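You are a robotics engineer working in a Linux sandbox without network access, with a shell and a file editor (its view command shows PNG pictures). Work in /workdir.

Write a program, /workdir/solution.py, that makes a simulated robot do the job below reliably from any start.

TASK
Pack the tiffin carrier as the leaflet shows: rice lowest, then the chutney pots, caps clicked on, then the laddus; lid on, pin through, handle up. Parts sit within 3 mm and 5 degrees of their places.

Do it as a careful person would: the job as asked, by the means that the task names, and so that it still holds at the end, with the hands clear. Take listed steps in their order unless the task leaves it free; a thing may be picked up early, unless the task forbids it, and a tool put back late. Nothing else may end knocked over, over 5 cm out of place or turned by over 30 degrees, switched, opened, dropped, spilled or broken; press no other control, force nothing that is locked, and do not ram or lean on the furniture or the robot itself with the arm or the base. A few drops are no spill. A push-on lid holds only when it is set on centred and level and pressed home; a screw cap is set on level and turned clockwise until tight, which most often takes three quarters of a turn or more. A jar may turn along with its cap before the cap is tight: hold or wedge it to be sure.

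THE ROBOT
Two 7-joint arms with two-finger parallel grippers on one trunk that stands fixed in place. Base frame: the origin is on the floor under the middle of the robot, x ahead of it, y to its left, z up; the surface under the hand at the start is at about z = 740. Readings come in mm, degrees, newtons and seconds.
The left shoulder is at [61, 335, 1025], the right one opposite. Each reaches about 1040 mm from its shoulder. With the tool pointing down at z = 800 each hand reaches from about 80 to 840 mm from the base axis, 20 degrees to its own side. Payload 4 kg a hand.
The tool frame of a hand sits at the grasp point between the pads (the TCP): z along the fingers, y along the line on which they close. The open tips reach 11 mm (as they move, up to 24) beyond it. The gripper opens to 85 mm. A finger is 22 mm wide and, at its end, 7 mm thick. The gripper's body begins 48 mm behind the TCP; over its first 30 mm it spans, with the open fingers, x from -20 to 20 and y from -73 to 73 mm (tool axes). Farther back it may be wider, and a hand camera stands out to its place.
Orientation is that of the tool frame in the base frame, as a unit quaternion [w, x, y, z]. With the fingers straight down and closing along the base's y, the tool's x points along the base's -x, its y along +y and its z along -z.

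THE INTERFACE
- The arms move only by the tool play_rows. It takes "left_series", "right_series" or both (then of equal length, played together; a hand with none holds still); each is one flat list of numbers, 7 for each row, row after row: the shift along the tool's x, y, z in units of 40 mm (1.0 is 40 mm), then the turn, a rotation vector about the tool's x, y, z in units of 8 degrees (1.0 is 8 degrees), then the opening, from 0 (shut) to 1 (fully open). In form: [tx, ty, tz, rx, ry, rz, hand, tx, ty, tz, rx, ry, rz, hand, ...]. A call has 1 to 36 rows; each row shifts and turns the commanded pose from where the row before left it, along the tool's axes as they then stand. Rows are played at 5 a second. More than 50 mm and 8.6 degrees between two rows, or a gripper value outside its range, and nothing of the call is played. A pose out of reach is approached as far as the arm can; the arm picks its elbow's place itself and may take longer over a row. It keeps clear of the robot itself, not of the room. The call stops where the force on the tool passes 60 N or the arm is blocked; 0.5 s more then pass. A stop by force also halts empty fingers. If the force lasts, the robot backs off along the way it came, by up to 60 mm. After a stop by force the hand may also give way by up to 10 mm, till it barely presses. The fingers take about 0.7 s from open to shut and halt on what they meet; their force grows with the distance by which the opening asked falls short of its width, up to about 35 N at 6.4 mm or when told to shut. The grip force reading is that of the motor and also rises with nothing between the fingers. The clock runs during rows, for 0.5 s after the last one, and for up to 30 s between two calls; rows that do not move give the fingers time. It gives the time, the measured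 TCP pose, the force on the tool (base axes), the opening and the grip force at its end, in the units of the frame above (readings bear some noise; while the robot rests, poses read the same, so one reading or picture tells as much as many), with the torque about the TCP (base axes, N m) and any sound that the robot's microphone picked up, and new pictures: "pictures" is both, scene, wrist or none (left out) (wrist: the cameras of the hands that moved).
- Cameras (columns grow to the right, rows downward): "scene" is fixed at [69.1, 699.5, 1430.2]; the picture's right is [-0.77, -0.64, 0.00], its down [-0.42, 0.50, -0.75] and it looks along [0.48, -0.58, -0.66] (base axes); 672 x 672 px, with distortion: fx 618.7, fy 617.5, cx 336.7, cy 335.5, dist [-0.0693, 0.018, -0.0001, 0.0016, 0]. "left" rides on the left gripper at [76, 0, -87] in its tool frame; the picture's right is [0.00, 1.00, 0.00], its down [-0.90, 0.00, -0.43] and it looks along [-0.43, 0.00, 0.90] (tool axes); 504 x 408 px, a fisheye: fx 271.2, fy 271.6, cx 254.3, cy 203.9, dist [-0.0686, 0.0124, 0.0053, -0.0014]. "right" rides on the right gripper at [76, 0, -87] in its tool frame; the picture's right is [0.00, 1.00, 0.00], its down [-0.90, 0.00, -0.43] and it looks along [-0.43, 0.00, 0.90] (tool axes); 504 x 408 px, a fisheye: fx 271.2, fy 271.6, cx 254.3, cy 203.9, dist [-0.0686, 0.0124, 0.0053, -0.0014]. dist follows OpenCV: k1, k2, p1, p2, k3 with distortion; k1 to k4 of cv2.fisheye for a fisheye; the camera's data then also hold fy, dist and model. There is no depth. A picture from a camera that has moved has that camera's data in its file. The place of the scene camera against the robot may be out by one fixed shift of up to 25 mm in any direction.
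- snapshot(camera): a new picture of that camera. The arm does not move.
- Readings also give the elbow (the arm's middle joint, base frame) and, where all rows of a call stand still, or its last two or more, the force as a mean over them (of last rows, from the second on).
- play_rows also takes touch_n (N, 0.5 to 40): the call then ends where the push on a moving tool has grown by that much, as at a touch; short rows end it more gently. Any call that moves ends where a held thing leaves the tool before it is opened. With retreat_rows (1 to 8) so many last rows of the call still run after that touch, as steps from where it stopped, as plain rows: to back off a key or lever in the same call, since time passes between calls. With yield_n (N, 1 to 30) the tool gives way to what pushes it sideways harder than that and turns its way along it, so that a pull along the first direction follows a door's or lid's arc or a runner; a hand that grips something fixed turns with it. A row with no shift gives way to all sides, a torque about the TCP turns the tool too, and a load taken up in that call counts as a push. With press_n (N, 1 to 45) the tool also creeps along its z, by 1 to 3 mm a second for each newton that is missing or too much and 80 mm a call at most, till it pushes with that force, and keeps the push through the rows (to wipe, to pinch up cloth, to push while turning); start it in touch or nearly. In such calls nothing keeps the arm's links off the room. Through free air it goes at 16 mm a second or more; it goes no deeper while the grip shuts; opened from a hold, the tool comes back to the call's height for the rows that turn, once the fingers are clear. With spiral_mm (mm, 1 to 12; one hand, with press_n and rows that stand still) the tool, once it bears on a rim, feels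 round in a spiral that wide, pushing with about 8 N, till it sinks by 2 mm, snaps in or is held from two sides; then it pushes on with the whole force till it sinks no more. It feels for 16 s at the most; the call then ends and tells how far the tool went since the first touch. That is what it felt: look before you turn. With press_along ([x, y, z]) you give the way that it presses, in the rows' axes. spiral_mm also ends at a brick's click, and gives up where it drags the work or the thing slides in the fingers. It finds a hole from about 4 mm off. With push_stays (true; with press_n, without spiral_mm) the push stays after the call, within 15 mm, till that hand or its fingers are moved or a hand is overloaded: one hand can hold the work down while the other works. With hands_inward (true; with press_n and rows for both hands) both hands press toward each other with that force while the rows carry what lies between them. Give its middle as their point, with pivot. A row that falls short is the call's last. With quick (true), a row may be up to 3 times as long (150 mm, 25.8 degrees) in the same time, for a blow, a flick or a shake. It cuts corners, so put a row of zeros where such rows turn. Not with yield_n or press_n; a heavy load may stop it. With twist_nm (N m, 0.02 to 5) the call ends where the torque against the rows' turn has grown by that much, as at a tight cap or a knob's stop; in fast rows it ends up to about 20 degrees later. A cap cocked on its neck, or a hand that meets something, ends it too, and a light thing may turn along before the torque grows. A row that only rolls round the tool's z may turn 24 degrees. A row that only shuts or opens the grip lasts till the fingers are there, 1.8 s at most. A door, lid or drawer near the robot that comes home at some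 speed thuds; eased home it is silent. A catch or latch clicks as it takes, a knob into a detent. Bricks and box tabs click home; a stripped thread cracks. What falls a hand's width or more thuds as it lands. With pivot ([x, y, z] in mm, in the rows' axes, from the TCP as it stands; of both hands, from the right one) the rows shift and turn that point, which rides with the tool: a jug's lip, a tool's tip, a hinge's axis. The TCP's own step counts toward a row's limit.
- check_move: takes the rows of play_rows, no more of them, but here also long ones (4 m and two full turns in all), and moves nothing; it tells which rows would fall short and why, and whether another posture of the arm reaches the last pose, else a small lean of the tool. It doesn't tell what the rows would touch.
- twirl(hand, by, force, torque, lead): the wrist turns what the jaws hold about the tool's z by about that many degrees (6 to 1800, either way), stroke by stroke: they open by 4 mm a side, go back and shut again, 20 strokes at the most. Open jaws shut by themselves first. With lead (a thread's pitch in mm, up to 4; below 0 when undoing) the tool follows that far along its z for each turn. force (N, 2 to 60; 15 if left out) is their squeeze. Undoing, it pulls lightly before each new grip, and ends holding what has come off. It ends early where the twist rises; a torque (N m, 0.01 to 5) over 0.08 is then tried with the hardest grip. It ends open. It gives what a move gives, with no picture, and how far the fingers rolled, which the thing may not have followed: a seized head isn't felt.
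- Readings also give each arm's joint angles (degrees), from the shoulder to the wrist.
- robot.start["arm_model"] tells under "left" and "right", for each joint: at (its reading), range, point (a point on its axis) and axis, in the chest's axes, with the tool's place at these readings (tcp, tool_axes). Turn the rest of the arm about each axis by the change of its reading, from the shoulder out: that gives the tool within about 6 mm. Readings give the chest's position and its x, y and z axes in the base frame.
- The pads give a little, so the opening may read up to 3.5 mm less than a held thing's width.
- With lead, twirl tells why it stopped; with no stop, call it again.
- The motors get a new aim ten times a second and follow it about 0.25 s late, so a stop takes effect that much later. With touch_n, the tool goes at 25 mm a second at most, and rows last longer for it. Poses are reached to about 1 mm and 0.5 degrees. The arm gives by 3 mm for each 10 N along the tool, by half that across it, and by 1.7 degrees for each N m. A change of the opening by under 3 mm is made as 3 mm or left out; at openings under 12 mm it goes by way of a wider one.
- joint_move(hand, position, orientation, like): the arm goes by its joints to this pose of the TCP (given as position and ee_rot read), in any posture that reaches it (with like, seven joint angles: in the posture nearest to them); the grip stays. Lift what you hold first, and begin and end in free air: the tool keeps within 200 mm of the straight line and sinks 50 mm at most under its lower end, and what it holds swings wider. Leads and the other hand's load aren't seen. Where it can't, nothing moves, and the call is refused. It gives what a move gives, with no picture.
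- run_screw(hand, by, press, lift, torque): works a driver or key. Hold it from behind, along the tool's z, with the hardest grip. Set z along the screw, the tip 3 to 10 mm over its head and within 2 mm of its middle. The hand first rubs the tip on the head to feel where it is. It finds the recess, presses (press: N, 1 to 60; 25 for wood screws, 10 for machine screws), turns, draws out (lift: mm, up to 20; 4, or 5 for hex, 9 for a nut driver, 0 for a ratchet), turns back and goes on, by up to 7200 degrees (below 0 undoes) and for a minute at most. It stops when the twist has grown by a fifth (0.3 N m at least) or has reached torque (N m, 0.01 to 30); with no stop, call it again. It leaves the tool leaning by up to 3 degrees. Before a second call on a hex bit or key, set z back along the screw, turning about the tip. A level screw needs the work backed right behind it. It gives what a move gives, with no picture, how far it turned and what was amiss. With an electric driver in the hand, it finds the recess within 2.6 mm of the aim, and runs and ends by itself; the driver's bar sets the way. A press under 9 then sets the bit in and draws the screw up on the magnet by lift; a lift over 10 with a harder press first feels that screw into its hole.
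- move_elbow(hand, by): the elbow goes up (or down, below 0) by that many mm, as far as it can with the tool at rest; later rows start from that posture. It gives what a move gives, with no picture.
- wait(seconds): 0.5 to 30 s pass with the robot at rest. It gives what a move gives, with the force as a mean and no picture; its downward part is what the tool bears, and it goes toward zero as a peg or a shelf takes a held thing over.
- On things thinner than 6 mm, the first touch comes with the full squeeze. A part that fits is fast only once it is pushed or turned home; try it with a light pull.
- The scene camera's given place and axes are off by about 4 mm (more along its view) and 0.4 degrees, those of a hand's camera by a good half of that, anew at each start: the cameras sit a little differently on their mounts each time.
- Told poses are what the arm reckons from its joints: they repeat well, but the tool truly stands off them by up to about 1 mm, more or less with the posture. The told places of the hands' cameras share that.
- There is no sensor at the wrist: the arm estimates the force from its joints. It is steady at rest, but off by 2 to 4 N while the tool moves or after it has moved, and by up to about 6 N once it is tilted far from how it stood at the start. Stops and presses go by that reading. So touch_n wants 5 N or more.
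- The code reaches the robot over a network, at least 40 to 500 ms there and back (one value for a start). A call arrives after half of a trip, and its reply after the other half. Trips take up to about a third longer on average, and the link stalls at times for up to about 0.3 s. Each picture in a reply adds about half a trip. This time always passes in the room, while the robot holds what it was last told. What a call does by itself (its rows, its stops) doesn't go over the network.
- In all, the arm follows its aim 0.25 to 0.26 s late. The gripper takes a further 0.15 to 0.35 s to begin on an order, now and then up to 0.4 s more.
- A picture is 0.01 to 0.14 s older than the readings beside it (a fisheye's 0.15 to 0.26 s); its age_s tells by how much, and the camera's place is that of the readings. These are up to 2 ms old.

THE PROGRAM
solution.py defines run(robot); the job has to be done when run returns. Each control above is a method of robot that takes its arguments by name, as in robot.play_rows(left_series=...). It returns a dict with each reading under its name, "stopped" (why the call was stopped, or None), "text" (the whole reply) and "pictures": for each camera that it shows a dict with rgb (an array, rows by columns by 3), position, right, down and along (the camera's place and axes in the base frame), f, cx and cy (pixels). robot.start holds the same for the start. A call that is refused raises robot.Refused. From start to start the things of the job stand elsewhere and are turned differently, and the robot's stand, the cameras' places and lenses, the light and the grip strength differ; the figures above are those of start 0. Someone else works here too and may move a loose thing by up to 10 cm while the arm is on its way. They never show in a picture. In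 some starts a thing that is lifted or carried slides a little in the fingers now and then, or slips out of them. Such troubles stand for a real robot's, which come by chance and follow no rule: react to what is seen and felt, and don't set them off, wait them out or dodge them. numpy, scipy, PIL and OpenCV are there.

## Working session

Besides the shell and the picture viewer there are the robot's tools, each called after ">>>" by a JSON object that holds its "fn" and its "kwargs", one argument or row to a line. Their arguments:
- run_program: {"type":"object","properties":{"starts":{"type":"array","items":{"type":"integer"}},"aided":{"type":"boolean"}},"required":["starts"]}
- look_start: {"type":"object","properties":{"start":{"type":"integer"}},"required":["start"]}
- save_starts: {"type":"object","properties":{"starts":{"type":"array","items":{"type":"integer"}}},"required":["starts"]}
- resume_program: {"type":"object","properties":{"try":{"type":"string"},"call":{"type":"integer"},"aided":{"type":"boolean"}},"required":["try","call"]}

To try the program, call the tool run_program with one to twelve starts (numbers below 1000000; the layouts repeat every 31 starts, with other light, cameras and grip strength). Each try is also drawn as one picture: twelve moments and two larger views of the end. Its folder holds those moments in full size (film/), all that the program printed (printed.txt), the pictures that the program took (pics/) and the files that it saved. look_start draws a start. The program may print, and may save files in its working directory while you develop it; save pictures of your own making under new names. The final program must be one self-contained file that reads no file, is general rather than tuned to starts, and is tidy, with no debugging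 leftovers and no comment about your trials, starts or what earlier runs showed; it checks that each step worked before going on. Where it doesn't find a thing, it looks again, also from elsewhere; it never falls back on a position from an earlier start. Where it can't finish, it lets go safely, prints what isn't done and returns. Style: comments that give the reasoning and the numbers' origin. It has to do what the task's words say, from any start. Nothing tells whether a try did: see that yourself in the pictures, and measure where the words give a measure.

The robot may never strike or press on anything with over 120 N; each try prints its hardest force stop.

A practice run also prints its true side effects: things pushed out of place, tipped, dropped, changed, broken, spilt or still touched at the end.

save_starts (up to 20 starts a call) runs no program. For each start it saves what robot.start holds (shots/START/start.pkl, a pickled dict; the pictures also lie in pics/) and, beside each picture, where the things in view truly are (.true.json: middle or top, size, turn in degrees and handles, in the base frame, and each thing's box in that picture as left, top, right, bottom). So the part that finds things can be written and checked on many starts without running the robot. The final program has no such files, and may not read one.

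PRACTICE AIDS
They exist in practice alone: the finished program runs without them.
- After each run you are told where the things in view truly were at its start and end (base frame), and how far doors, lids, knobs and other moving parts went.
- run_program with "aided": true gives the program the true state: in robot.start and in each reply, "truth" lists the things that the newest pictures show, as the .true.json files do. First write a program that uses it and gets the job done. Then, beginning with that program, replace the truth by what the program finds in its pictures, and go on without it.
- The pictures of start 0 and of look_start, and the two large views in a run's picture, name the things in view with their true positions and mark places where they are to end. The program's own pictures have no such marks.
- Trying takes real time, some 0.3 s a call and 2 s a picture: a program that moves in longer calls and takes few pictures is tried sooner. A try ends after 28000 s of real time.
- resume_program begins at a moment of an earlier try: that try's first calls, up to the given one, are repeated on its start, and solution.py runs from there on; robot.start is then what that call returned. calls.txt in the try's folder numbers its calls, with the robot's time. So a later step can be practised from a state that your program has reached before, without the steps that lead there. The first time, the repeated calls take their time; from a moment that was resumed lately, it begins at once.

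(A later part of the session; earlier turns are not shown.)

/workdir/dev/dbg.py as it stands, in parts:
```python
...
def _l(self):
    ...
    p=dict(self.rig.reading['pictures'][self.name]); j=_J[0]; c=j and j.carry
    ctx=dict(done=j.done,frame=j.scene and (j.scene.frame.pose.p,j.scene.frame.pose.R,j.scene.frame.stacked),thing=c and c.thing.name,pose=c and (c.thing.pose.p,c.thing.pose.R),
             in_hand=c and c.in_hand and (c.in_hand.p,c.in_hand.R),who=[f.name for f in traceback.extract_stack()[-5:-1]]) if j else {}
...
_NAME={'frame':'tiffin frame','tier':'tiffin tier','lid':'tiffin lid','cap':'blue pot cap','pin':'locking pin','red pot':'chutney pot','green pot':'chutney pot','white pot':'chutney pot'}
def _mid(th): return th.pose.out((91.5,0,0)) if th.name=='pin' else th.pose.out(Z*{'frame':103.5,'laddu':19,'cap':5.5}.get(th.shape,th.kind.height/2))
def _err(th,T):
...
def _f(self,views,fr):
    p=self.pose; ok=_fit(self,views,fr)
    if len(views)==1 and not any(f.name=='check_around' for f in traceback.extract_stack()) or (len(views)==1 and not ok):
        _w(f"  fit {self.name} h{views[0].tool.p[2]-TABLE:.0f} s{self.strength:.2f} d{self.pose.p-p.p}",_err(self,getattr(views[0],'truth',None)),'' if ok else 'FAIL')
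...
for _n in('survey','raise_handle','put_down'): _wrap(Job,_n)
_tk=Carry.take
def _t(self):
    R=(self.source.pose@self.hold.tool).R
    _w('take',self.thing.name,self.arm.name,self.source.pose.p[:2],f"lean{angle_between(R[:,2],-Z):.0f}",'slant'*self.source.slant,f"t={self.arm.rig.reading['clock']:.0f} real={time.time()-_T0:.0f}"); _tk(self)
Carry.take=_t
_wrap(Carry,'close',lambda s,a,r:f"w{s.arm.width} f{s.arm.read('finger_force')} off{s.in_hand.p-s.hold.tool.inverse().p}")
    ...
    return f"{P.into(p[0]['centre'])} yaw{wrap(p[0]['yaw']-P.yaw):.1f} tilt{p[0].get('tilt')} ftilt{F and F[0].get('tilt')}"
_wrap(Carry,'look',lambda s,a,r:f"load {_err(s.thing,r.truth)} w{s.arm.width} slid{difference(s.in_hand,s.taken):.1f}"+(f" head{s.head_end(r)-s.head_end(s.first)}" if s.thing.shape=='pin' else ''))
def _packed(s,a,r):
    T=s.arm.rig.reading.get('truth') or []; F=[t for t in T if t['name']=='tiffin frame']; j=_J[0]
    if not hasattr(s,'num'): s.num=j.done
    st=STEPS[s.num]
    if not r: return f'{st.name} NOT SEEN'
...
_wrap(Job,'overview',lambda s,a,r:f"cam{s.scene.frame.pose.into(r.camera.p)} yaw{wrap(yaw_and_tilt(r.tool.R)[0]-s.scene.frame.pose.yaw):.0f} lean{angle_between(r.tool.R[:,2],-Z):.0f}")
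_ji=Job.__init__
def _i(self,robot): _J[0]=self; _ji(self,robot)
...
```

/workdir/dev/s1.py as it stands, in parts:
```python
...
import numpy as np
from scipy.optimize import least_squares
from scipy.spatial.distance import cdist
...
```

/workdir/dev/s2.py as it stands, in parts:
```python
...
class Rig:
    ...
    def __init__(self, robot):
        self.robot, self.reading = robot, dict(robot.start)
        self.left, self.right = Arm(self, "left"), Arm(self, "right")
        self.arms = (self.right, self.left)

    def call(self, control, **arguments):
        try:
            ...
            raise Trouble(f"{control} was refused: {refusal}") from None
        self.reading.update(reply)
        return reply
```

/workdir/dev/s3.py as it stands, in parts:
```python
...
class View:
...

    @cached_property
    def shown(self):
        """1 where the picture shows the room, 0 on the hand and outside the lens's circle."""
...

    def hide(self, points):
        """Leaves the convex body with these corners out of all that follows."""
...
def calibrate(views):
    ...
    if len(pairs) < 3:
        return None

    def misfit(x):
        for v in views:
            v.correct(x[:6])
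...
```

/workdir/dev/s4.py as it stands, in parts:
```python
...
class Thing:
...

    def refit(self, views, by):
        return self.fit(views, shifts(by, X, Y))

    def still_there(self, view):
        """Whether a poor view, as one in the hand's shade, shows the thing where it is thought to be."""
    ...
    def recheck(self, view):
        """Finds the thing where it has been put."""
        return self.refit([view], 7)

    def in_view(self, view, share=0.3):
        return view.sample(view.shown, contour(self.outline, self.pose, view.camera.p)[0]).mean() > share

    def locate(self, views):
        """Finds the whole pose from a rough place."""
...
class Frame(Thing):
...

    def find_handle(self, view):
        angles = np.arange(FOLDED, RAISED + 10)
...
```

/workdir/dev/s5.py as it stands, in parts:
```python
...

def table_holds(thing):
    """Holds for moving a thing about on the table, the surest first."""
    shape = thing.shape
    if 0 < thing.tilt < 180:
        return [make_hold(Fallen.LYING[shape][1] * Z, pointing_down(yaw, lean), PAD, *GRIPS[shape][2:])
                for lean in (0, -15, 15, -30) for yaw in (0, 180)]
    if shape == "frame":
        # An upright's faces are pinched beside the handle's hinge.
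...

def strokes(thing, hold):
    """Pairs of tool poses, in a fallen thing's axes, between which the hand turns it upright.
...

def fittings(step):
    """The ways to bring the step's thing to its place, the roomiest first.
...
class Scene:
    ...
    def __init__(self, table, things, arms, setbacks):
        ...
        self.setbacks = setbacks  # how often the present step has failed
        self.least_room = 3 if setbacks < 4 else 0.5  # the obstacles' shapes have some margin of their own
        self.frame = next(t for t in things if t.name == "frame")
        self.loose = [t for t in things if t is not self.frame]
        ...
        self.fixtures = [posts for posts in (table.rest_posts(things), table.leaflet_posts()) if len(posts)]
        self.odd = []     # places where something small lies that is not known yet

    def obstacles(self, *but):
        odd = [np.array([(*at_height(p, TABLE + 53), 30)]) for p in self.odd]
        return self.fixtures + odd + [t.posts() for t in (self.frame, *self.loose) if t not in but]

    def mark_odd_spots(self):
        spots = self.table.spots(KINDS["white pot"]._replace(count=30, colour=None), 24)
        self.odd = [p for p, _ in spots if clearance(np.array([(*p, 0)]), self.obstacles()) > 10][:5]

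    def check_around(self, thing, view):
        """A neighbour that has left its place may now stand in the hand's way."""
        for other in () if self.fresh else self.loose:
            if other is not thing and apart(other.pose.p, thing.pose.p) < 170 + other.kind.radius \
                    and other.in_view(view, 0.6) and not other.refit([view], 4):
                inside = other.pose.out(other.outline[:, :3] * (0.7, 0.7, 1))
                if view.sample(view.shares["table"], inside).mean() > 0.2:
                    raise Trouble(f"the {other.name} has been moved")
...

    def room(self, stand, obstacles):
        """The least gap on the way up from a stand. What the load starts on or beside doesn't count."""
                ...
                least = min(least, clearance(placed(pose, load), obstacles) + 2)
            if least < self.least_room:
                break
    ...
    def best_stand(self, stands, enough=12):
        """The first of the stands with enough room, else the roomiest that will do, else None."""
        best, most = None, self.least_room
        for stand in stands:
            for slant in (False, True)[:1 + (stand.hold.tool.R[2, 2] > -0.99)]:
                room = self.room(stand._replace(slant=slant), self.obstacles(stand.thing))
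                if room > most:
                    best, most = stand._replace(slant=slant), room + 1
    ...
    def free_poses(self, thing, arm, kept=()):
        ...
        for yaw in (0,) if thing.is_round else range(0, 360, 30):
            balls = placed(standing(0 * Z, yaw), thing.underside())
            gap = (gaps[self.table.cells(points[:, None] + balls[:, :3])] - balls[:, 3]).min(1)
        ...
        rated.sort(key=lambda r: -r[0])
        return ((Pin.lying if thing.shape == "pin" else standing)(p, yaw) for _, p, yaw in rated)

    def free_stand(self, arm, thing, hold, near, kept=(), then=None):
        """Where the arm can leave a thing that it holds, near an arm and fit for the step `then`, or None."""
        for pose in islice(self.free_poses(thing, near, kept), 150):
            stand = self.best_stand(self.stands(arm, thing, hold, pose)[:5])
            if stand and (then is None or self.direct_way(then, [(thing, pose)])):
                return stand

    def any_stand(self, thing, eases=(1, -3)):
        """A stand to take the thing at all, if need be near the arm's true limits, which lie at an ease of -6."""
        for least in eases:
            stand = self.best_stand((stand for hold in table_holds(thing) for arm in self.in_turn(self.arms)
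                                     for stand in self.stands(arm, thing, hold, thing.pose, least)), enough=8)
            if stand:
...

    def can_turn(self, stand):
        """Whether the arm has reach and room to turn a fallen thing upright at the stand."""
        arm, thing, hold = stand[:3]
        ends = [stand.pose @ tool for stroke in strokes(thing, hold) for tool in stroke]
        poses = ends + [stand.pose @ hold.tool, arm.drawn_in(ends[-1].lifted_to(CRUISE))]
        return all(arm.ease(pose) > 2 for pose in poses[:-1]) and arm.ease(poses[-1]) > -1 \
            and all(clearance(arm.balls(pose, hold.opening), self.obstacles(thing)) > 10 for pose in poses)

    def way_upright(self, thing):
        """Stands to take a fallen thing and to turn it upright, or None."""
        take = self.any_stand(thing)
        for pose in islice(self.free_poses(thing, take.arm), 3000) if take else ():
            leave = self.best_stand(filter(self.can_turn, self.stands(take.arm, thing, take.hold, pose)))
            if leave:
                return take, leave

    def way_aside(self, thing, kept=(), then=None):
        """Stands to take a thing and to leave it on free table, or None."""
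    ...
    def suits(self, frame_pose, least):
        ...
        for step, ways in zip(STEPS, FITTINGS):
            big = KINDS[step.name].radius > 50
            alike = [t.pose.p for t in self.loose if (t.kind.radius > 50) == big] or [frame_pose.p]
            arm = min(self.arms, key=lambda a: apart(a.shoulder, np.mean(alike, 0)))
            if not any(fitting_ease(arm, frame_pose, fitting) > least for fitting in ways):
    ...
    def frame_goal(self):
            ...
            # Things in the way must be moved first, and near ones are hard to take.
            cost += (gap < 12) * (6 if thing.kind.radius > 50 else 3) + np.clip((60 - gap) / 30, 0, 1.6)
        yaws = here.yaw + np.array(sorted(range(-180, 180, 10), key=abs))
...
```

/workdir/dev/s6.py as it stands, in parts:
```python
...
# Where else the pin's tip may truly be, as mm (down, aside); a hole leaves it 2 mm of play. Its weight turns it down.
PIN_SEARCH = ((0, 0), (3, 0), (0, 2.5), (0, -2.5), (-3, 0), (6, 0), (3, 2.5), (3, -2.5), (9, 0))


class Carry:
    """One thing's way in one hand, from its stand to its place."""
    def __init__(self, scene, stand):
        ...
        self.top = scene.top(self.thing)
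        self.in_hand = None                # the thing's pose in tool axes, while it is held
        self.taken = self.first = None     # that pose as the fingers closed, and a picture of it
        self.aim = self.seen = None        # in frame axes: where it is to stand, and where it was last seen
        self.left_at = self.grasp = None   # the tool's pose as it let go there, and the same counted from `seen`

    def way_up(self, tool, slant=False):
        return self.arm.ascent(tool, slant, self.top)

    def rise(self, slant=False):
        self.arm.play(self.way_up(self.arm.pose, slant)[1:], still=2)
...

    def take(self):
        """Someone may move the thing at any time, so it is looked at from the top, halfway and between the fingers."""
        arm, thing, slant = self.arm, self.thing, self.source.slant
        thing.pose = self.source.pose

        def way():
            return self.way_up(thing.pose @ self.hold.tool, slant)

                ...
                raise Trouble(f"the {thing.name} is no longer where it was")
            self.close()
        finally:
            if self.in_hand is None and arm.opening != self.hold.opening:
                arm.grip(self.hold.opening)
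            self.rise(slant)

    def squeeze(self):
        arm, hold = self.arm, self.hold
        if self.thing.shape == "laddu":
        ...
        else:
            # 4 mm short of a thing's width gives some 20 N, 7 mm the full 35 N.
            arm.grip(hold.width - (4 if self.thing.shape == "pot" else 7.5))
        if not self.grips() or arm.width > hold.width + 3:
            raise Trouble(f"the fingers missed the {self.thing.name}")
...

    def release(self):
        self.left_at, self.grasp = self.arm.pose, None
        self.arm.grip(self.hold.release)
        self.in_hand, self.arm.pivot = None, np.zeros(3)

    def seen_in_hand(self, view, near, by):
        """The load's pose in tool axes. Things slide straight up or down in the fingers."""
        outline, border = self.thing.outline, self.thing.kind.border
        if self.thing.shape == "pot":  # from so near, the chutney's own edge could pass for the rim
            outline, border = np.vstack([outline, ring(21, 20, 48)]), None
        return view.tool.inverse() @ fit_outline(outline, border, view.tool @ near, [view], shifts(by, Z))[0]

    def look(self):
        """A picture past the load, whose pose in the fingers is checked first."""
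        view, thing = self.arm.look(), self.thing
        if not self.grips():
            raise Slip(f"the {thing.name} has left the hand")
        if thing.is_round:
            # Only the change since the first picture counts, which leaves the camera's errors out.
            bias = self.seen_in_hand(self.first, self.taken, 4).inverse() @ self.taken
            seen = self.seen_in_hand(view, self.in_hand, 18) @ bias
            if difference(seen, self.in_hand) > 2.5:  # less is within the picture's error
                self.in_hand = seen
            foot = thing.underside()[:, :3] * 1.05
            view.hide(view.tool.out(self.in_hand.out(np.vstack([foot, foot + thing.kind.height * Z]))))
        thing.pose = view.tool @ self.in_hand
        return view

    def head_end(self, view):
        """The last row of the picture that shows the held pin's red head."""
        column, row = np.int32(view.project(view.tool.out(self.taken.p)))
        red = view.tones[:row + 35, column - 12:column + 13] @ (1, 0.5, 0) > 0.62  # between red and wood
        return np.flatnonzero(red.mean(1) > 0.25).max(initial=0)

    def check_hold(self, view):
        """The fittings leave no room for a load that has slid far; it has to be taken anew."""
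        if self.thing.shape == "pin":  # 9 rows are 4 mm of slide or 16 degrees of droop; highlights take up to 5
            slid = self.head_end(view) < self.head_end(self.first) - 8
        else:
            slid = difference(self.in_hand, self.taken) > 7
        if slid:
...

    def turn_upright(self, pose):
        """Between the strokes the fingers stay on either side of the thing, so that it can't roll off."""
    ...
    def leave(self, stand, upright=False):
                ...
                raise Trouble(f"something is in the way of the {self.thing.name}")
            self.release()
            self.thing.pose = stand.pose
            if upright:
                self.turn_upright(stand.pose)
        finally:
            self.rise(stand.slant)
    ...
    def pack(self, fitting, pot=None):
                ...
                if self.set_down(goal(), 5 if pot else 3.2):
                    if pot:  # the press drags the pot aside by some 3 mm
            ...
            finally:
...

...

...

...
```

```bash
cd /workdir/dev; mkdir -p bak34 && cp s?.py dbg.py sim.py bak34/
cat > p12.py <<'EOF'
from ed import *
# ---- s1/s2/s3/s4
sub('s1.py','from scipy.optimize import least_squares','from scipy.ndimage import gaussian_filter1d\nfrom scipy.optimize import least_squares')
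sub('s2.py','''        self.arms = (self.right, self.left)
''','''        self.arms = (self.right, self.left)
        self.clicks = 0  # heard so far
''')
sub('s2.py','''        self.reading.update(reply)
''','''        self.reading.update(reply)
        self.clicks += "snap" in reply["text"]
''')
sub('s2.py','''        self.left, self.right = Arm(self, "left"), Arm(self, "right")
        self.arms = (self.right, self.left)
''','''        self.arms = (Arm(self, "right"), Arm(self, "left"))
''')
between('s3.py','    def hide(self, points):','    @cached_property\n    def tones','''    def without(self, points):
        """The view with the convex body with these corners left out."""
        view = copy(self)
        view.shown, view.edge_maps = self.shown.copy(), {}
        self.blank(view.shown, points)
        return view

''')
sub('s4.py','''    def still_there(self, view):''','''    def stays(self, views):
        """Whether the views show it within 3 mm of where it was."""
        p = self.pose.p
        return self.refit(views, 4) and apart(p, self.pose.p) < 3

    def still_there(self, view):''')
sub('s4.py','''        """Finds the thing where it has been put."""
        return self.refit([view], 7)
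''','''        """Finds the thing where it has been put. Pots and laddus that are further off have to be packed anew."""
        return self.refit([view], 7) or self.shape not in ("pot", "laddu") and self.refit([view], 22)
''')
sub('s4.py','''    def refit(self, views, by):
        return super().refit(views, min(by, 5))  # further off, a neighbour's edges could pass for its own
''','''    def in_view(self, view, share=0.3):
        """One view alone can't tell it from its surroundings."""
        return False
''')
sub('s4.py','''            return None
        # Shade and mirror''','''            return None
        if thing.shape == "lid" and view.sample(view.shares["orange"], thing.pose.out(polar(40, range(360)))).mean() > 0.2:
            return None  # the open tier's rim is like the lid's, but the laddus show in it
        # Shade and mirror''')
sub('s4.py','''    def find_handle(self, view):''','''    def spots_inside(self):
        """Where a small thing may rest in the top tier: on its floor, or on what is packed in it."""
        floor = FLOOR + PITCH * (self.stacked - 1) + TIER_FLOOR
        spots = np.vstack([level_grid((-56, -56), (56, 56), 4, floor + z).reshape(-1, 3) for z in range(0, 33, 8)])
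        return self.pose.out(spots[np.linalg.norm(flat(spots), axis=1) < 58])

    def find_handle(self, view):''')
# ---- s5
sub('s5.py','''def table_holds(thing):
    """Holds for moving a thing about on the table, the surest first."""
    shape = thing.shape
    if 0 < thing.tilt < 180:
        return [make_hold(Fallen.LYING[shape][1] * Z, pointing_down(yaw, lean), PAD, *GRIPS[shape][2:])
                for lean in (0, -15, 15, -30) for yaw in (0, 180)]
''','''def stray_holds(thing, yaws):
    """Holds across a fallen thing's diameter or across its ends, with the tips 8 mm below its middle."""
    pose = thing.pose.lifted_to(thing.middle)
    for slack, lean, aside, yaw in product((18, 8), (0, -15, 15, -30), (0, 6, -6), yaws):
        R = pointing_down(thing.yaw + yaw, lean)
        endwise = abs(R[:, 1] @ pose.R[:, 2]) * (thing.shape != "laddu")
        if not 0.25 < endwise < 0.97:  # within 14 degrees, the jaws turn it square to them
            width = 2 * thing.half if endwise > 0.5 else GRIPS[thing.shape][3]
            hold = make_hold(pose.p + aside * R[:, 0], R, 8, width + slack, width, width + slack)
            yield hold._replace(tool=pose.inverse() @ hold.tool)


def table_holds(thing):
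    """Holds for moving a thing about on the table, the surest first."""
    shape = thing.shape
    if isinstance(thing, Fallen):
        return stray_holds(thing, sorted(range(0, 360, 15), key=lambda yaw: abs(wrap(2 * yaw))))
''')
between('s5.py','def strokes(thing, hold):','def fittings(step):','''def strokes(stand):
    """Pairs of tool poses between which the hand turns a fallen thing from one way of resting to the next.

    Near the table the hand can lean from -50 to 40 degrees, so a stroke makes
    a quarter turn at most. Leaning pads reach 16 mm below their middle, which
    is therefore kept 17 mm from the face that is down before or after it.
    """
    thing, side = stand.thing, np.sign(stand.hold.tool.R[1, 1])
    p, yaw = stand.pose.p, heading(stand.pose.R[:, 1]) - 90
    tilts = [tilt for tilt in thing.rests[::-1] if tilt <= thing.tilt]
    for first, second in zip(tilts, tilts[1:]):
        before, after = (Fallen(thing.name, p, yaw, tilt).at(p, yaw) for tilt in (first, second))
        R = pointing_down(yaw + 90 - 90 * side, side * (second - first) / 2 - 5)
        pads = before.out(max(17 - thing.half, 0) * (-Z if second else Z))
        start = tips_at(pads + PAD * R[:, 2], R, stand.hold.width)
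        yield start, after @ before.inverse() @ start


''')
sub('s5.py','''        self.least_room = 3 if setbacks < 4 else 0.5  # the obstacles' shapes have some margin of their own
''','')
between('s5.py','        self.odd = []     # places','    def check_around(','''        self.odd = []     # places where something small lies that is not known yet
        self.inside = []  # the small things that are packed in the top tier

    def obstacles(self, *but):
        return self.fixtures + [t.posts() for t in (self.frame, *self.loose, *self.inside) if t not in but]

    def mark_odd_spots(self):
        spots = self.table.spots(KINDS["white pot"]._replace(count=30, colour=None), 24)
        self.odd = [p for p, _ in spots if clearance(np.array([(*p, 0)]), self.obstacles()) > 10][:5]

    def spots_around(self, p, reach):
        """Where near a place a small thing may rest: on the table, or up on something low."""
        spots = np.vstack([level_grid(p - reach, p + reach, 4, TABLE + z).reshape(-1, 3) for z in (0, 8)])
        posts = np.vstack([t.posts() for t in (self.frame, *self.loose)])
        return spots[(cdist(spots[:, :2], posts[:, :2]) > posts[:, 3]).all(1)]

''')
sub('s5.py','''    def room(self, stand, obstacles):''','''    def least_room(self, thing):
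        """The obstacles' shapes have some margin of their own."""
        return 0.5 if self.setbacks > 3 or isinstance(thing, Fallen) else 3

    def room(self, stand, obstacles):''')
sub('s5.py','if least < self.least_room:','if least < self.least_room(thing):')
sub('s5.py','best, most = None, self.least_room\n','best, most = None, 0\n')
sub('s5.py','if room > most:','if room > max(most, self.least_room(stand.thing)):')
sub('s5.py','balls = placed(standing(0 * Z, yaw), thing.underside())','balls = placed(thing.at(0 * Z, yaw), thing.underside())')
sub('s5.py','''return ((Pin.lying if thing.shape == "pin" else standing)(p, yaw) for _, p, yaw in rated)''','''return (thing.at(p, yaw) for _, p, yaw in rated)''')
between('s5.py','    def free_stand(self','    def any_stand(','''    def free_stand(self, arm, thing, hold, near, kept=(), then=None):
        """Where the arm can leave a thing that it holds, or None.

        The place is near an arm, and fit for the step `then` or for turning the thing upright.
        """
        lying = isinstance(thing, Fallen) and thing.tilt in thing.rests[1:]
        for pose in islice(self.free_poses(thing, near, kept), 3000 if lying else 150):
            stand = self.best_stand(self.stands(arm, thing, hold, pose)[:5])
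            if stand and (self.turning_stand(thing, pose) if lying else then is None or self.direct_way(then, [(thing, pose)])):
                return stand

''')
between('s5.py','    def can_turn(self','    def way_aside(','''    def can_turn(self, stand):
        """Whether the arm has reach and room to turn a fallen thing upright at the stand."""
        arm, thing, hold = stand[:3]
        poses = list(chain(*strokes(stand)))
        above = arm.drawn_in(poses[-1].lifted_to(CRUISE))
        return all(arm.ease(pose) > 2 for pose in poses) and arm.ease(above) > -1 \\
            and all(clearance(arm.balls(pose, hold.opening), self.obstacles(thing)) > 10 for pose in (*poses, above))

    def turning_stand(self, thing, pose):
        """A stand at which an arm can turn a fallen thing upright where it lies, or None."""
        if thing.tilt in thing.rests[1:] and pose.p[2] < TABLE + thing.middle + 1:
            stands = (stand for hold in islice(stray_holds(thing, (0, 180)), 2) for arm in self.in_turn(self.arms)
                      for stand in self.stands(arm, thing, hold, pose))
            return self.best_stand(filter(self.can_turn, stands))

''')
sub('s5.py','''            big = KINDS[step.name].radius > 50
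            alike = [t.pose.p for t in self.loose if (t.kind.radius > 50) == big] or [frame_pose.p]
''','''            alike = [t.pose.p for t in self.loose if t.is_big == (KINDS[step.name].radius > 50)] or [frame_pose.p]
''')
sub('s5.py','(6 if thing.kind.radius > 50 else 3)','(6 if thing.is_big else 3)')
EOF
python3 p12.py
cat > p13.py <<'EOF'
from ed import *
f='s6.py'
sub(f,'''(3, -2.5), (9, 0))

''','''(3, -2.5), (9, 0))
SLIDES = np.arange(-20, 20.1, 0.5)  # things slide straight up or down in the fingers

''')
between(f,'        self.in_hand = None                # the thing','    def way_up(','''        self.in_hand = None                # the thing's pose in tool axes, while it is held
        self.taken = self.first = None     # that pose as the fingers closed, and a picture of it
        self.slid = 0.0                    # how far it has slid since
        self.number = None                 # of the step that packs it
        self.aim = self.seen = None        # in frame axes: where it is to stand, and where it was last seen
        self.grasp = None                  # in frame axes: the tool's pose that holds it there, counted from its foot
        self.left_at = None                # the tool's pose as it let go there, until that has gone into `grasp`

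''')
sub(f,'''    def take(self):
        """Someone may move the thing at any time, so it is looked at from the top, halfway and between the fingers."""
''','''    def reach(self, action):
        """Brings the fingers down round the thing, acts and rises again.

        Someone may move it at any time, so it is looked at from the top, halfway and between the fingers.
        """
''')
sub(f,'''            self.close()
        finally:
            if self.in_hand is None and arm.opening != self.hold.opening:
                arm.grip(self.hold.opening)
            self.rise(slant)

    def squeeze(self):
''','''            action()
        finally:
            if self.in_hand is None:
                arm.pivot = np.zeros(3)
                if arm.opening != self.hold.opening:
                    arm.grip(self.hold.opening)
            self.rise(slant)

    def squeeze(self, lightly=False):
''')
sub(f,'''            # 4 mm short of a thing's width gives some 20 N, 7 mm the full 35 N.
            arm.grip(hold.width - (4 if self.thing.shape == "pot" else 7.5))
        if not self.grips() or arm.width > hold.width + 3:''','''            # 2 mm short of a thing's width gives some 10 N, 4 mm 20 N and 7 mm the full 35 N.
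            arm.grip(hold.width - (2 if lightly else 4 if self.thing.shape == "pot" else 7.5))
        if not self.grips() or arm.width > hold.width + 4:''')
between(f,'    def release(self):','    def head_end(','''    def release(self):
        self.arm.grip(self.hold.release)
        self.in_hand, self.arm.pivot = None, np.zeros(3)

    def let_go(self):
        """Releases the thing at its place in the frame."""
        self.left_at = self.arm.pose
        self.release()

    def slide_marks(self, view):
        """How well a view shows the load at each of the SLIDES."""
        thing, moves = self.thing, np.array(shifts(1, *np.outer(SLIDES, Z)))
        found = [evidence(thing.outline, border, view.tool @ self.taken, [view], moves) for border in (None, thing.kind.border)]
        return gaussian_filter1d(sum(total / max(count, 1) for total, count in found), 2)

    def track(self, view):
        """Follows a slide once the load shows clearly at another height, and hardly at the present one.

        Only the change since the first picture counts, which leaves the camera's errors out.
        """
        first, now = self.slide_marks(self.first) * (np.abs(SLIDES) <= 4), self.slide_marks(view)
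        slides = SLIDES - SLIDES[first.argmax()]
        if 0.6 * first.max() < now.max() and now[np.abs(slides - self.slid) <= 1].max() < 0.6 * now.max():
            self.slid = slides[now.argmax()]
            self.in_hand = self.taken.moved(self.slid * Z @ view.tool.R)

    def look(self):
        """A picture past the load, whose pose in the fingers is checked first."""
        view, thing = self.arm.look(), self.thing
        if not self.grips():
            raise Slip(f"the {thing.name} has left the hand")
        if thing.is_round:
            self.track(view)
        thing.pose = view.tool @ self.in_hand
        return view.without(thing.hull()) if thing.is_round else view

''')
sub(f,'slid = difference(self.in_hand, self.taken) > 7','slid = abs(self.slid) > 7')
between(f,'    def turn_upright(self','        def way():\n            return self.way_up(stand.pose @ self.in_hand','''    def turn_upright(self):
        """Between the strokes the fingers stay on either side of the thing, so that it can't roll off."""
        arm, thing = self.arm, self.thing
        arm.pivot = (tip_reach(self.hold.width) - PAD) * Z
        rolls = thing.shape == "cap" and thing.tilt == 180
        for start, end in strokes(self.source):
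            arm.move(arm.pose.moved(3 * Z), start.moved(3 * Z), start, step=6, still=2)
            self.squeeze(lightly=rolls)
            arm.move(start.moved(18 * Z), end.moved(18 * Z), end.moved(8 * Z), step=6, still=2)
            self.set_down(end, 0)
            if rolls:
                # On its rim a cap would topple back. It is rolled 40 degrees further, turning between the pads.
                return arm.move(arm.pose.moved(polar(-18, thing.yaw, -4)), step=3, still=2)
            arm.grip(self.hold.opening)

    def leave(self, stand):
        """Puts the load down on the table."""
        arm = self.arm

''')
sub(f,'''            if upright:
                self.turn_upright(stand.pose)
''','')
sub(f,'''                    if pot:  # the press drags the pot aside by some 3 mm
                        self.press()
                        self.shift_to(frame.pose @ Pose(self.aim, place.R) @ self.in_hand.inverse())
                    return self.release()
''','''                    if pot:
                        self.click(frame.pose @ Pose(self.aim, place.R) @ self.in_hand.inverse())
                    return self.let_go()
''')
sub(f,'''            self.grasp = self.grasp or (frame.pose.inverse() @ self.left_at).moved(-seen)
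''','''            if self.left_at:
                self.grasp, self.left_at = (frame.pose.inverse() @ self.left_at).moved(-seen), None
''')
sub(f,'''            self.shift_to(start.moved(flat(off + frame.pose.R @ (self.aim - self.seen))))
        finally:
            self.release()
''','''            self.shift_to(start.moved(flat(off + frame.pose.R @ (self.aim - self.seen))))
        finally:
            self.let_go()
''')
between(f,'    def press(self):','    def thread(','''    def click(self, goal):
        """Presses the cap until it clicks. That drags the pot aside by some 3 mm, so it is then put at the goal."""
        arm, heard = self.arm, self.arm.rig.clicks
        # The arm gives twice as much along the tool as across it: this way of creeping pushes straight down.
        along, resting = unit((-Z @ arm.pose.R) * (0.5, 0.5, 1)), arm.read("force")[2]
        with suppress(Slip):  # once it has clicked, the cap needs no holding
            for force in (12, 22, 30, 38, 45):
                if arm.rig.clicks == heard:
                    arm.play([], still=8, press_n=force, press_along=[float(v) for v in along])
            for _ in range(4):  # the arm's springing, 0.3 mm for each newton, is taken back the way it came
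                push = arm.read("force")[2] - resting
                if push > 3:
                    arm.move(arm.pose.moved(-(0.3 * push + 0.8) * arm.pose.R @ along), step=4, still=2)
            if arm.rig.clicks > heard:
                self.shift_to(goal)
        if arm.rig.clicks == heard:
            raise Trouble("the cap does not click")

''')
sub(f,'''                    self.release()
                    return arm.move(arm.pose.moved(-50''','''                    self.let_go()
                    return arm.move(arm.pose.moved(-50''')
between(f,'        self.done, self.setbacks, self.finished = 0, 0, False','    def use(self, arm):','''        self.packed = {}           # the carry of each step that is done, by the step's number
        self.offset = np.zeros(3)  # how far the top tier stands off the frame's middle
        self.surveys, self.setbacks, self.finished = 0, 0, False

    @property
    def todo(self):
        return [number for number in range(len(STEPS)) if number not in self.packed]

    def missing(self):
        return Counter(STEPS[number].name for number in self.todo) - Counter(thing.name for thing in self.scene.loose)

    def missing_small(self):
        return [name for name in self.missing() if name.split()[-1] in Fallen.SHAPES]

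    def book(self, carry, done=True):
        """Counts a step as done, or as no longer done."""
        if done:
            self.packed[carry.number] = carry
        else:
            del self.packed[carry.number]
        self.scene.frame.stack(sum(c.thing.is_big for c in self.packed.values()), self.scene.frame.raised)

    def uppermost(self):
        """The carries of the packed things that a hand can get at."""
        layer = {}
        for number, carry in sorted(self.packed.items()):
            # A tier or the lid hides all that came before, and the hand can't get at it under what comes after.
            layer = {slot: c for slot, c in layer.items() if not (c.thing.is_big or carry.thing.is_big)}
            layer[round(heading(STEPS[number].place))] = carry
        return list(layer.values())

    def arm_near(self, p):
        return min(self.arms, key=lambda arm: apart(arm.shoulder, p))

''')
between(f,'    def survey(self):','    def close_views(','''    def survey(self):
        """Finds what is left to pack, each time from other places. Returns what has moved since the last time."""
        wanted = Counter(["frame"] + [STEPS[number].name for number in self.todo])
        before, skew = self.scene, (0, 9, -9)[self.surveys % 3]
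        self.surveys += 1
        self.use(None)
        views = {arm: self.sweep(arm, SURVEY, skew) for arm in self.arms[::-1]}
        table = TableMap(sum(views.values(), []))
        for arm in self.arms:
            outer = [(62, far, 0, -20) for far in (600, 380)
                     if table.on_table[table.cells(arm.station(62 * arm.side, far, 0).p)]]
            views[arm] += self.sweep(arm, outer, skew)
        if not before:  # an arm that sees too little of the table to calibrate on has no work there either
            errors = {arm: calibrate(views[arm]) for arm in self.arms}
            views = {arm: views[arm] for arm in self.arms if errors[arm] is not None}
        table = TableMap(sum(views.values(), []))
        known, stack = [], (0, FOLDED)
        if before:
            doubtful = [t for t in before.loose if isinstance(t, Fallen)] + [self.carry and self.carry.thing]
            known = [t for t in (before.frame, *before.loose) if t not in doubtful and t.stays(table.views)]
            stack = before.frame.stacked, before.frame.raised
        things = find_things(table, wanted, known, *stack)
        if not any(thing.name == "frame" for thing in things):
            raise Trouble("the frame is not to be seen")
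        self.arms = [arm for arm in self.arms if arm in views]
        self.scene = scene = Scene(table, things, self.arms, self.setbacks)
        if self.missing():
            scene.mark_odd_spots()
        table.forget_pictures()
        for arm in () if before else self.arms:
            # Views from close over free table tell the camera's shift from its turn.
            spots = islice(scene.free_poses(Thing("tier", standing(Z)), arm), 1)
            error = calibrate(views[arm] + [view for spot in spots for view in self.close_views(arm, spot.p)])
            arm.mount_error = errors[arm] if error is None else error
        self.use(None)
        return [thing for thing in scene.loose if before and thing not in known]

    def look_closely(self, names, p, reach=16):
        """Which of the small things lies near a place on the table, and how; None if none does."""
        arm, spots = self.arm_near(p), self.scene.spots_around(p, reach)
        views = self.close_views(arm, p) or [self.use(arm).travel(arm.viewpoint(p, arm.pose.R)) or arm.look()]
        return next(filter(None, (examine(name, spots, views) for name in names if len(spots))), None)

    def follow(self, thing, reach=16):
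        """Puts what a close look shows in the place of a small thing, and returns it. A fallen pot may be any."""
        self.scene.loose.remove(thing)
        names = sorted((name for name in KINDS if name.endswith(thing.shape)), key=lambda name: name != thing.name)
        found = self.look_closely(names, thing.pose.p, reach)
        self.scene.loose += filter(None, [found])
        return found

    def search_frame(self):
        """A missing small thing that lies in the top tier, else a packed one that has been knocked; or None."""
        scene, frame = self.scene, self.scene.frame
        layer = [carry for carry in self.uppermost() if carry.thing.shape in Fallen.SHAPES]
        if frame.stacked not in (1, 2, 3) or not (layer or self.missing_small()):
            return None
        arm = self.arm_near(frame.pose.p)
        views = [self.overview(arm)]
        views += [arm.travel(arm.viewpoint(p, views[0].tool.R)) or arm.look() for p in frame.pose.out(polar(55, (90, 210, 330)))]
        scene.inside = [carry.thing for carry in layer if any(carry.inspect(frame, view) for view in views)]

        def find(name):
            rest = views
            for thing in scene.inside:
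                if name.endswith(thing.shape):
                    rest = [view.without(thing.hull()) for view in rest]
            return examine(name, frame.spots_inside(), rest)

        stray = next(filter(None, map(find, self.missing_small())), None)
        for carry in layer:
            if not stray and carry.thing not in scene.inside and carry.thing.shape != "cap":
                self.book(carry, False)
                stray = find(carry.thing.name)
        return stray

    def find_stray(self):
        """A small thing that the survey has missed: the clearest of what shows in the frame and at odd spots."""
        scene, found = self.scene, [self.search_frame()]
        while scene.odd and self.missing_small() and not any(thing and thing.strength > 0.33 for thing in found):
            found.append(self.look_closely(self.missing_small(), scene.odd.pop(0)))
        stray = max(filter(None, found), key=lambda thing: thing.strength, default=None)
        scene.loose += filter(None, [stray])
        return stray

    def stand_up(self, thing):
        """Brings a fallen thing upright onto the table, looking after each move how it has come to lie."""
        name = thing.name
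        for _ in range(6):
            if not isinstance(thing, Fallen):
                return
            stand = self.scene.turning_stand(thing, thing.pose)
            if stand:
                self.take(stand, Carry.turn_upright)
            if stand or self.set_aside(thing):
                thing = self.follow(thing, 40)  # a cap falls over by 32 mm
            elif not self.make_room(thing):
                break
        raise Trouble(f"the {name} can't be stood upright")

    def take_stock(self, moved):
        """After a setback: makes sure how things lie, and stands up on the table what has fallen."""
        scene, last = self.scene, self.carry
        for thing in moved:
            if thing.shape in Fallen.SHAPES:
                self.follow(thing)
        for carry in self.packed.values():
            carry.left_at = None  # the frame may have been moved since
        if last and last.number is not None and last.thing.shape not in Fallen.SHAPES and last.thing.name in self.missing():
            self.book(last)  # it may have dropped into its place
        for carry in self.uppermost():
            if carry.thing.shape not in Fallen.SHAPES:
                self.confirm(carry)
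        for _ in range(6):
            stray = next((thing for thing in scene.loose if isinstance(thing, Fallen)), None) or self.find_stray()
            if not stray:
                break
            self.stand_up(stray)
        if self.missing() and self.setbacks < 2:  # later on, it may come to light as others are packed
            raise Trouble("not found: " + ", ".join(self.missing()))
        if self.packed:
            self.true_up(self.overview(self.uppermost()[-1].arm))

''')
sub(f,'if self.done == len(STEPS):\n            frame.find','if not self.todo:\n            frame.find')
between(f,'    def take(self, stand):','    def set_aside(','''    def take(self, stand, action=Carry.close):
        self.use(stand.arm)
        self.carry = Carry(self.scene, stand)
        self.carry.reach(action)
        return self.carry

''')
sub(f,'            action()\n','            action(self)\n')
sub(f,'arm = self.use(min(self.arms, key=lambda a: apart(a.shoulder, pin.pose.p)))','arm = self.use(self.arm_near(pin.pose.p))')
sub(f,'if self.done == 0 and (','if not self.packed and (')
between(f,'    def plan(self):','    def true_up(','''    def plan(self, number):
        """A stand and a fitting for a step. A thing out of reach or hemmed in is first put elsewhere."""
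        scene, name = self.scene, STEPS[number].name
        for _ in range(4):
            things = [t for t in scene.loose if t.name == name and not isinstance(t, Fallen)]
            if not things:
                raise Trouble(f"no upright {name} is to be seen")
            things.sort(key=lambda t: apart(t.pose.p, scene.frame.pose.p), reverse=True)
            way = scene.direct_way(number, [(t, t.pose) for t in things])
            if way:
                return way
            if not (any(self.set_aside(t, then=number) for t in things) or self.make_room(things[0])):
                break
        raise Trouble(f"the {name} can't be brought to its place")

    def step(self, number):
        stand, fitting = self.plan(number)
        scene, thing = self.scene, stand.thing
        if thing.shape == "pin":
            self.overview(stand.arm)
        carry = self.take(stand)
        carry.number, carry.grasp = number, Pose(0 * Z, fitting.place.R) @ stand.hold.tool
        # The aim lies halfway between the leaflet's place in the frame and that in the tier below.
        carry.aim = fitting.place.p + self.offset / 2 * (thing.shape != "pin")
        if thing.shape == "pin":
            carry.thread(fitting)
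        else:
            carry.pack(fitting, self.packed[number - len(POT_SLOTS)] if thing.shape == "cap" else None)
        scene.loose.remove(thing)
        self.book(carry)
        view = self.confirm(carry)
        scene.fresh, self.setbacks, scene.setbacks = False, 0, 0
        self.true_up(view)

    def confirm(self, carry):
        """A view from above that shows a packed thing at its place. For a cap, its click is proof enough."""
        for attempt in range(3):
            view = self.overview(carry.arm, attempt)
            if carry.inspect(self.scene.frame, view) or attempt == 2 and carry.thing.shape == "cap":
                return view
        self.book(carry, False)
        raise Trouble(f"the {carry.thing.name} is not at its place")

''')
sub(f,'for c in self.layer.values() if c.inspect','for c in self.uppermost() if c.inspect')
sub(f,'if worst and worst.thing.kind.radius > 50:','if worst and worst.thing.is_big:')
between(f,'        while not self.finished and self.setbacks < 10:','        self.put_down()\n        self.use(None)','''        while not self.finished and self.setbacks < 10 and self.surveys < 50:
            try:
                self.put_down()
                self.take_stock(self.survey())
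                self.prepare()
                while self.todo:
                    self.step(self.todo[0])
                self.raise_handle()
            except Trouble as trouble:
                print(trouble)
                self.setbacks += not isinstance(trouble, Slip)  # slips come by chance, and are no fault of the way
''')
sub(f,'[step.name for step in STEPS[job.done:]]','[STEPS[number].name for number in job.todo]')
# dbg
f='dbg.py'
sub(f,'ctx=dict(done=j.done,','ctx=dict(done=len(j.packed),')
sub(f,'''_tk=Carry.take
def _t(self):''','''_tk=Carry.reach
def _t(self,action):''')
sub(f,'''_w('take',self.thing.name,''','''_w('take' if action.__name__!='turn_upright' else 'TURN',self.thing.name,getattr(self.thing,'tilt',''),''')
sub(f,'''; _tk(self)
Carry.take=_t''','''; _tk(self,getattr(Carry,'close') if action.__name__=='close' else action)
Carry.reach=_t''')
sub(f,'''    if not hasattr(s,'num'): s.num=j.done
''','''    s.num=s.number
''')
sub(f,'''def _mid(th): return th.pose.out((91.5,0,0))''','''def _mid(th): return th.pose.p if isinstance(th,Fallen) else th.pose.out((91.5,0,0))''')
sub(f,"if len(views)==1 and not any(f.name=='check_around'","if not isinstance(self,Fallen) and len(views)==1 and not any(f.name=='check_around'")
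sub(f,"slid{difference(s.in_hand,s.taken):.1f}","slid{s.slid:.1f}")
sub(f,'_ji=Job.__init__','''_ex=examine
def examine(name,spots,views):
    t=_ex(name,spots,views); T=[x for v in views for x in getattr(v,'truth',None) or []]
    _w('  examine',name,spots.mean(0)[:2],len(views),t and f"{type(t).__name__} s{t.strength:.2f} tilt={getattr(t,'tilt',0):.0f} z{t.pose.p[2]-TABLE:.0f} {_err(t,T)}")
    return t
_wrap(Job,'survey',lambda s,a,r:f"moved {[(t.name,t.pose.p[:2].round()) for t in r]} missing {list(s.missing())} odd {len(s.scene.odd)}")
_ji=Job.__init__''')
f='sim.py'
sub(f,"def leave(s,to,upright=False):","def leave(s,to):")
sub(f,"th=find_things(m,{k:v.count for k,v in KINDS.items()},0,FOLDED)","th=find_things(m,{k:v.count for k,v in KINDS.items()},[],0,FOLDED)")
sub(f,'''        while j.done<15:
            st,f=j.plan();''','''        for n in range(15):
            st,f=j.plan(n);''')
sub(f,"; j.done+=1","")
EOF
python3 p13.py
cat > lint.py <<'EOF'
import ast,sys,builtins,re
s=open('/workdir/solution.py').read(); s=s.split('# ======================= DEV ONLY')[0]; t=ast.parse(s)
defs=set(dir(builtins)); uses=set(); attrs=set(); adefs=set()
for n in ast.walk(t):
    if isinstance(n,(ast.FunctionDef,ast.ClassDef)): defs.add(n.name); adefs.add(n.name)
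    elif isinstance(n,ast.arg): defs.add(n.arg)
    elif isinstance(n,ast.alias): defs.add((n.asname or n.name).split('.')[0])
    elif isinstance(n,ast.ExceptHandler) and n.name: defs.add(n.name)
    elif isinstance(n,ast.Name): (uses if isinstance(n.ctx,ast.Load) else defs).add(n.id)
    elif isinstance(n,ast.Attribute): (attrs if isinstance(n.ctx,ast.Load) else adefs).add(n.attr)
print('undefined',uses-defs)
print('unused',{d for d in (defs|adefs)-set(dir(builtins)) if d not in uses|attrs and not d.startswith('__')})
print('self attrs',{a for a in re.findall(r'(?:self|scene|carry|job|thing|frame|arm)\.(\w+)',s) if a not in adefs|defs})
print('lines',s.count('\n'),'long',[i+1 for i,l in enumerate(s.split('\n')) if len(l)>125])
EOF
cp ../solution.py sol33.py; bash mk2.sh s1.py s2.py s3.py s4.py s5.py s6.py dbg.py; python3 lint.py; python3 -c "import sys; sys.path.insert(0,'/workdir'); import solution"
```

```text
undefined set()
unused {'_'}
self attrs set()
lines 2226 long [846, 1438, 1634, 1960]
```

```bash
cd /workdir/dev; python3 - <<'EOF'
from ed import *
sub('s6.py','with suppress(Slip):  # once it has clicked, the cap needs no holding','with suppress(Trouble):  # once it has clicked, the cap must be let go whatever happens')
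EOF
cat > t39.py <<'EOF'
from tl12 import *
from t38 import WHAT
import sys
class Tb:
    rest_posts=lambda s,t:[]; leaflet_posts=lambda s:[]
def setup(i):
    run,n=CASES[i]; vs,fr=case(run,n); name=WHAT[i]; T=[]
    for t in tr_things(vs):
        if t['name'] in('laddu','chutney pot','blue pot cap') and apart(t['centre'],fr.pose.p)<90: T.append(t)
    prev=[t for t in tr_things(case(*CASES[i-1])[0])] if i and CASES[i-1][0]==run else None
    same=[t for t in T if t['name']==NAME.get(name,name)]
    new=max(same,key=lambda t:min([np.linalg.norm(np.subtract(t['centre'],o['centre'])) for o in prev or [] if o['name']==t['name']]+[99])) if prev else same[0]
    if i==4: new=min(same,key=lambda t:np.linalg.norm(fr.pose.into(t['centre'])-(32,15,101)))
    others=[]
    for t in T:
        if t is not new:
            nm={'laddu':'laddu','chutney pot':'white pot','blue pot cap':'cap'}[t['name']]
            th=Thing(nm,standing(at_height(t['centre'],t['foot_top_z'][1]-KINDS[nm].height))); th.t=t['tilt']; others.append(th)
    return vs,fr,name,new,others
def mask(vs,others,name):
    for th in others:
        if name.endswith(th.shape): vs=[v.without(th.hull()) for v in vs]
    return vs
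if __name__=='__main__':
  for i in range(int(sys.argv[1]),18,2):
    vs,fr,name,new,others=setup(i); t0=time.time(); fr.stack(2)
    f=examine(name,fr.spots_inside(),mask(vs,others,name))
    r=rig(); sc=Scene(Tb(),[fr],list(r.arms),0); sc.inside=others; out=''
    for inside in (others,[]):
        sc.inside=inside; t1=time.time(); st=f and sc.any_stand(f)
        out+=f" | {time.time()-t1:.0f}s "+(f"room{sc.room(st,sc.obstacles()):.1f} w{st.hold.width:.0f}/{st.hold.opening:.0f} lean{angle_between((st.pose@st.hold.tool).R[:,2],-Z):.0f}" if st else 'NONE')
        if st: break
    nm={'laddu':'laddu','cap':'cap'}.get(name,'white pot'); th=Thing(nm,standing(at_height(new['centre'],new['foot_top_z'][1]-KINDS[nm].height)))
    hid=[v.without(np.vstack([polar(new['size'][0]/2+3,np.arange(0,360,15),z)+flat(new['centre']) for z in new['foot_top_z']])) for v in mask(vs,others,name)]
    g=examine(name,fr.spots_inside(),hid)
    print(i,name,'t',new['tilt'],len(others),f and f"s{f.strength:.2f} tilt{f.tilt:.0f} e{np.linalg.norm(f.pose.p-new['centre']):.1f}",out,'phantom',g and round(g.strength,2),flush=True)
EOF
python3 t39.py 0 > /tmp/a0 2>&1 & python3 t39.py 1 > /tmp/a1 2>&1; wait; cat /tmp/a0 /tmp/a1 | sort -n
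```

```text
0 green pot t 0 0 s0.49 tilt9 e1.3  | 4s room1.4 w46/54 lean30 phantom None
1 red pot t 88 1 s0.31 tilt89 e2.3  | 1s room7.6 w30/38 lean30 phantom None
2 white pot t 88 2 s0.30 tilt99 e6.0  | 1s NONE | 1s room2.0 w46/54 lean30 phantom None
3 cap t 13 3 s0.53 tilt170 e2.8  | 8s NONE | 4s room1.1 w52/70 lean15 phantom None
4 cap t 4 4 s0.59 tilt177 e4.2  | 4s room1.8 w52/70 lean15 phantom None
5 green pot t 0 0 s0.56 tilt3 e1.5  | 5s room4.5 w46/64 lean0 phantom None
6 red pot t 48 1 s0.44 tilt48 e1.1  | 2s room6.1 w46/54 lean0 phantom None
7 white pot t 6 2 s0.48 tilt12 e2.1  | 5s room6.0 w46/54 lean15 phantom None
8 cap t 0 3 s0.60 tilt174 e1.2  | 9s NONE | 8s NONE phantom None
9 cap t 91 4 s0.29 tilt84 e6.1  | 1s NONE | 1s NONE phantom 0.42
10 cap t 24 3 s0.63 tilt169 e1.5  | 11s NONE | 5s room4.2 w52/70 lean0 phantom None
11 cap t 0 4 s0.53 tilt173 e2.8  | 5s room4.4 w52/60 lean0 phantom None
12 cap t 101 5 s0.35 tilt65 e33.0  | 3s room6.6 w52/70 lean0 phantom None
13 cap t 23 3 s0.63 tilt168 e1.7  | 11s NONE | 5s room5.3 w52/60 lean0 phantom None
14 cap t 0 4 s0.55 tilt173 e1.5  | 5s room6.6 w52/60 lean15 phantom None
15 cap t 0 5 s0.52 tilt160 e10.7  | 3s room1.7 w52/70 lean0 phantom 0.55
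16 laddu t 0 0 s0.50 tilt0 e4.3  | 4s room1.1 w39/57 lean15 phantom None
17 laddu t 0 1 s0.55 tilt0 e3.9  | 4s room6.1 w39/47 lean15 phantom None
```

```bash
cd /workdir/dev; cat > t40.py <<'EOF'
from t39 import *
ims=[]
for i in (2,3,8,9,10,13):
    vs,fr,name,new,others=setup(i); im=np.uint8(np.clip(topview(vs[0],fr,90,s=.6)*1.3,0,255)); cv2.putText(im,f'{i}',(3,14),0,.5,(0,255,255)); ims.append(im)
    print(i,name,fr.pose.into(new['centre']).round(),new['tilt'],np.array(new['foot_top_z'])-TABLE,[(o.shape,fr.pose.into(o.pose.p).round().tolist(),o.t) for o in others])
cv2.imwrite('/workdir/v/a.png',np.vstack([np.hstack(ims[i:i+3]) for i in (0,3)]))
EOF
python3 t40.py
```

```text
2 white pot [25. 17. 81.] 88 [ 49. 114.] [('pot', [-14.0, 39.0, 59.0], 0), ('pot', [25.0, -32.0, 79.0], 88)]
3 cap [-2. 39. 98.] 13 [ 84. 112.] [('pot', [-14.0, 39.0, 59.0], 0), ('pot', [25.0, -31.0, 79.0], 88), ('pot', [33.0, 14.0, 84.0], 87)]
8 cap [-0. 37. 64.] 0 [59. 70.] [('pot', [13.0, -16.0, 59.0], 0), ('pot', [-34.0, -18.0, 88.0], 47), ('pot', [38.0, -18.0, 91.0], 6)]
9 cap [45. 19. 86.] 91 [ 50. 121.] [('pot', [13.0, -16.0, 59.0], 0), ('pot', [-35.0, -18.0, 88.0], 47), ('pot', [37.0, -18.0, 90.0], 4), ('cap', [-0.0, 37.0, 59.0], 0)]
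10 cap [ 7. 24. 89.] 24 [ 73. 106.] [('pot', [-1.0, 36.0, 59.0], 0), ('pot', [-34.0, -19.0, 59.0], 0), ('pot', [30.0, -17.0, 59.0], 0)]
13 cap [10. 25. 90.] 23 [ 70. 109.] [('pot', [2.0, 37.0, 59.0], 0), ('pot', [-32.0, -17.0, 59.0], 0), ('pot', [33.0, -18.0, 59.0], 0)]
```

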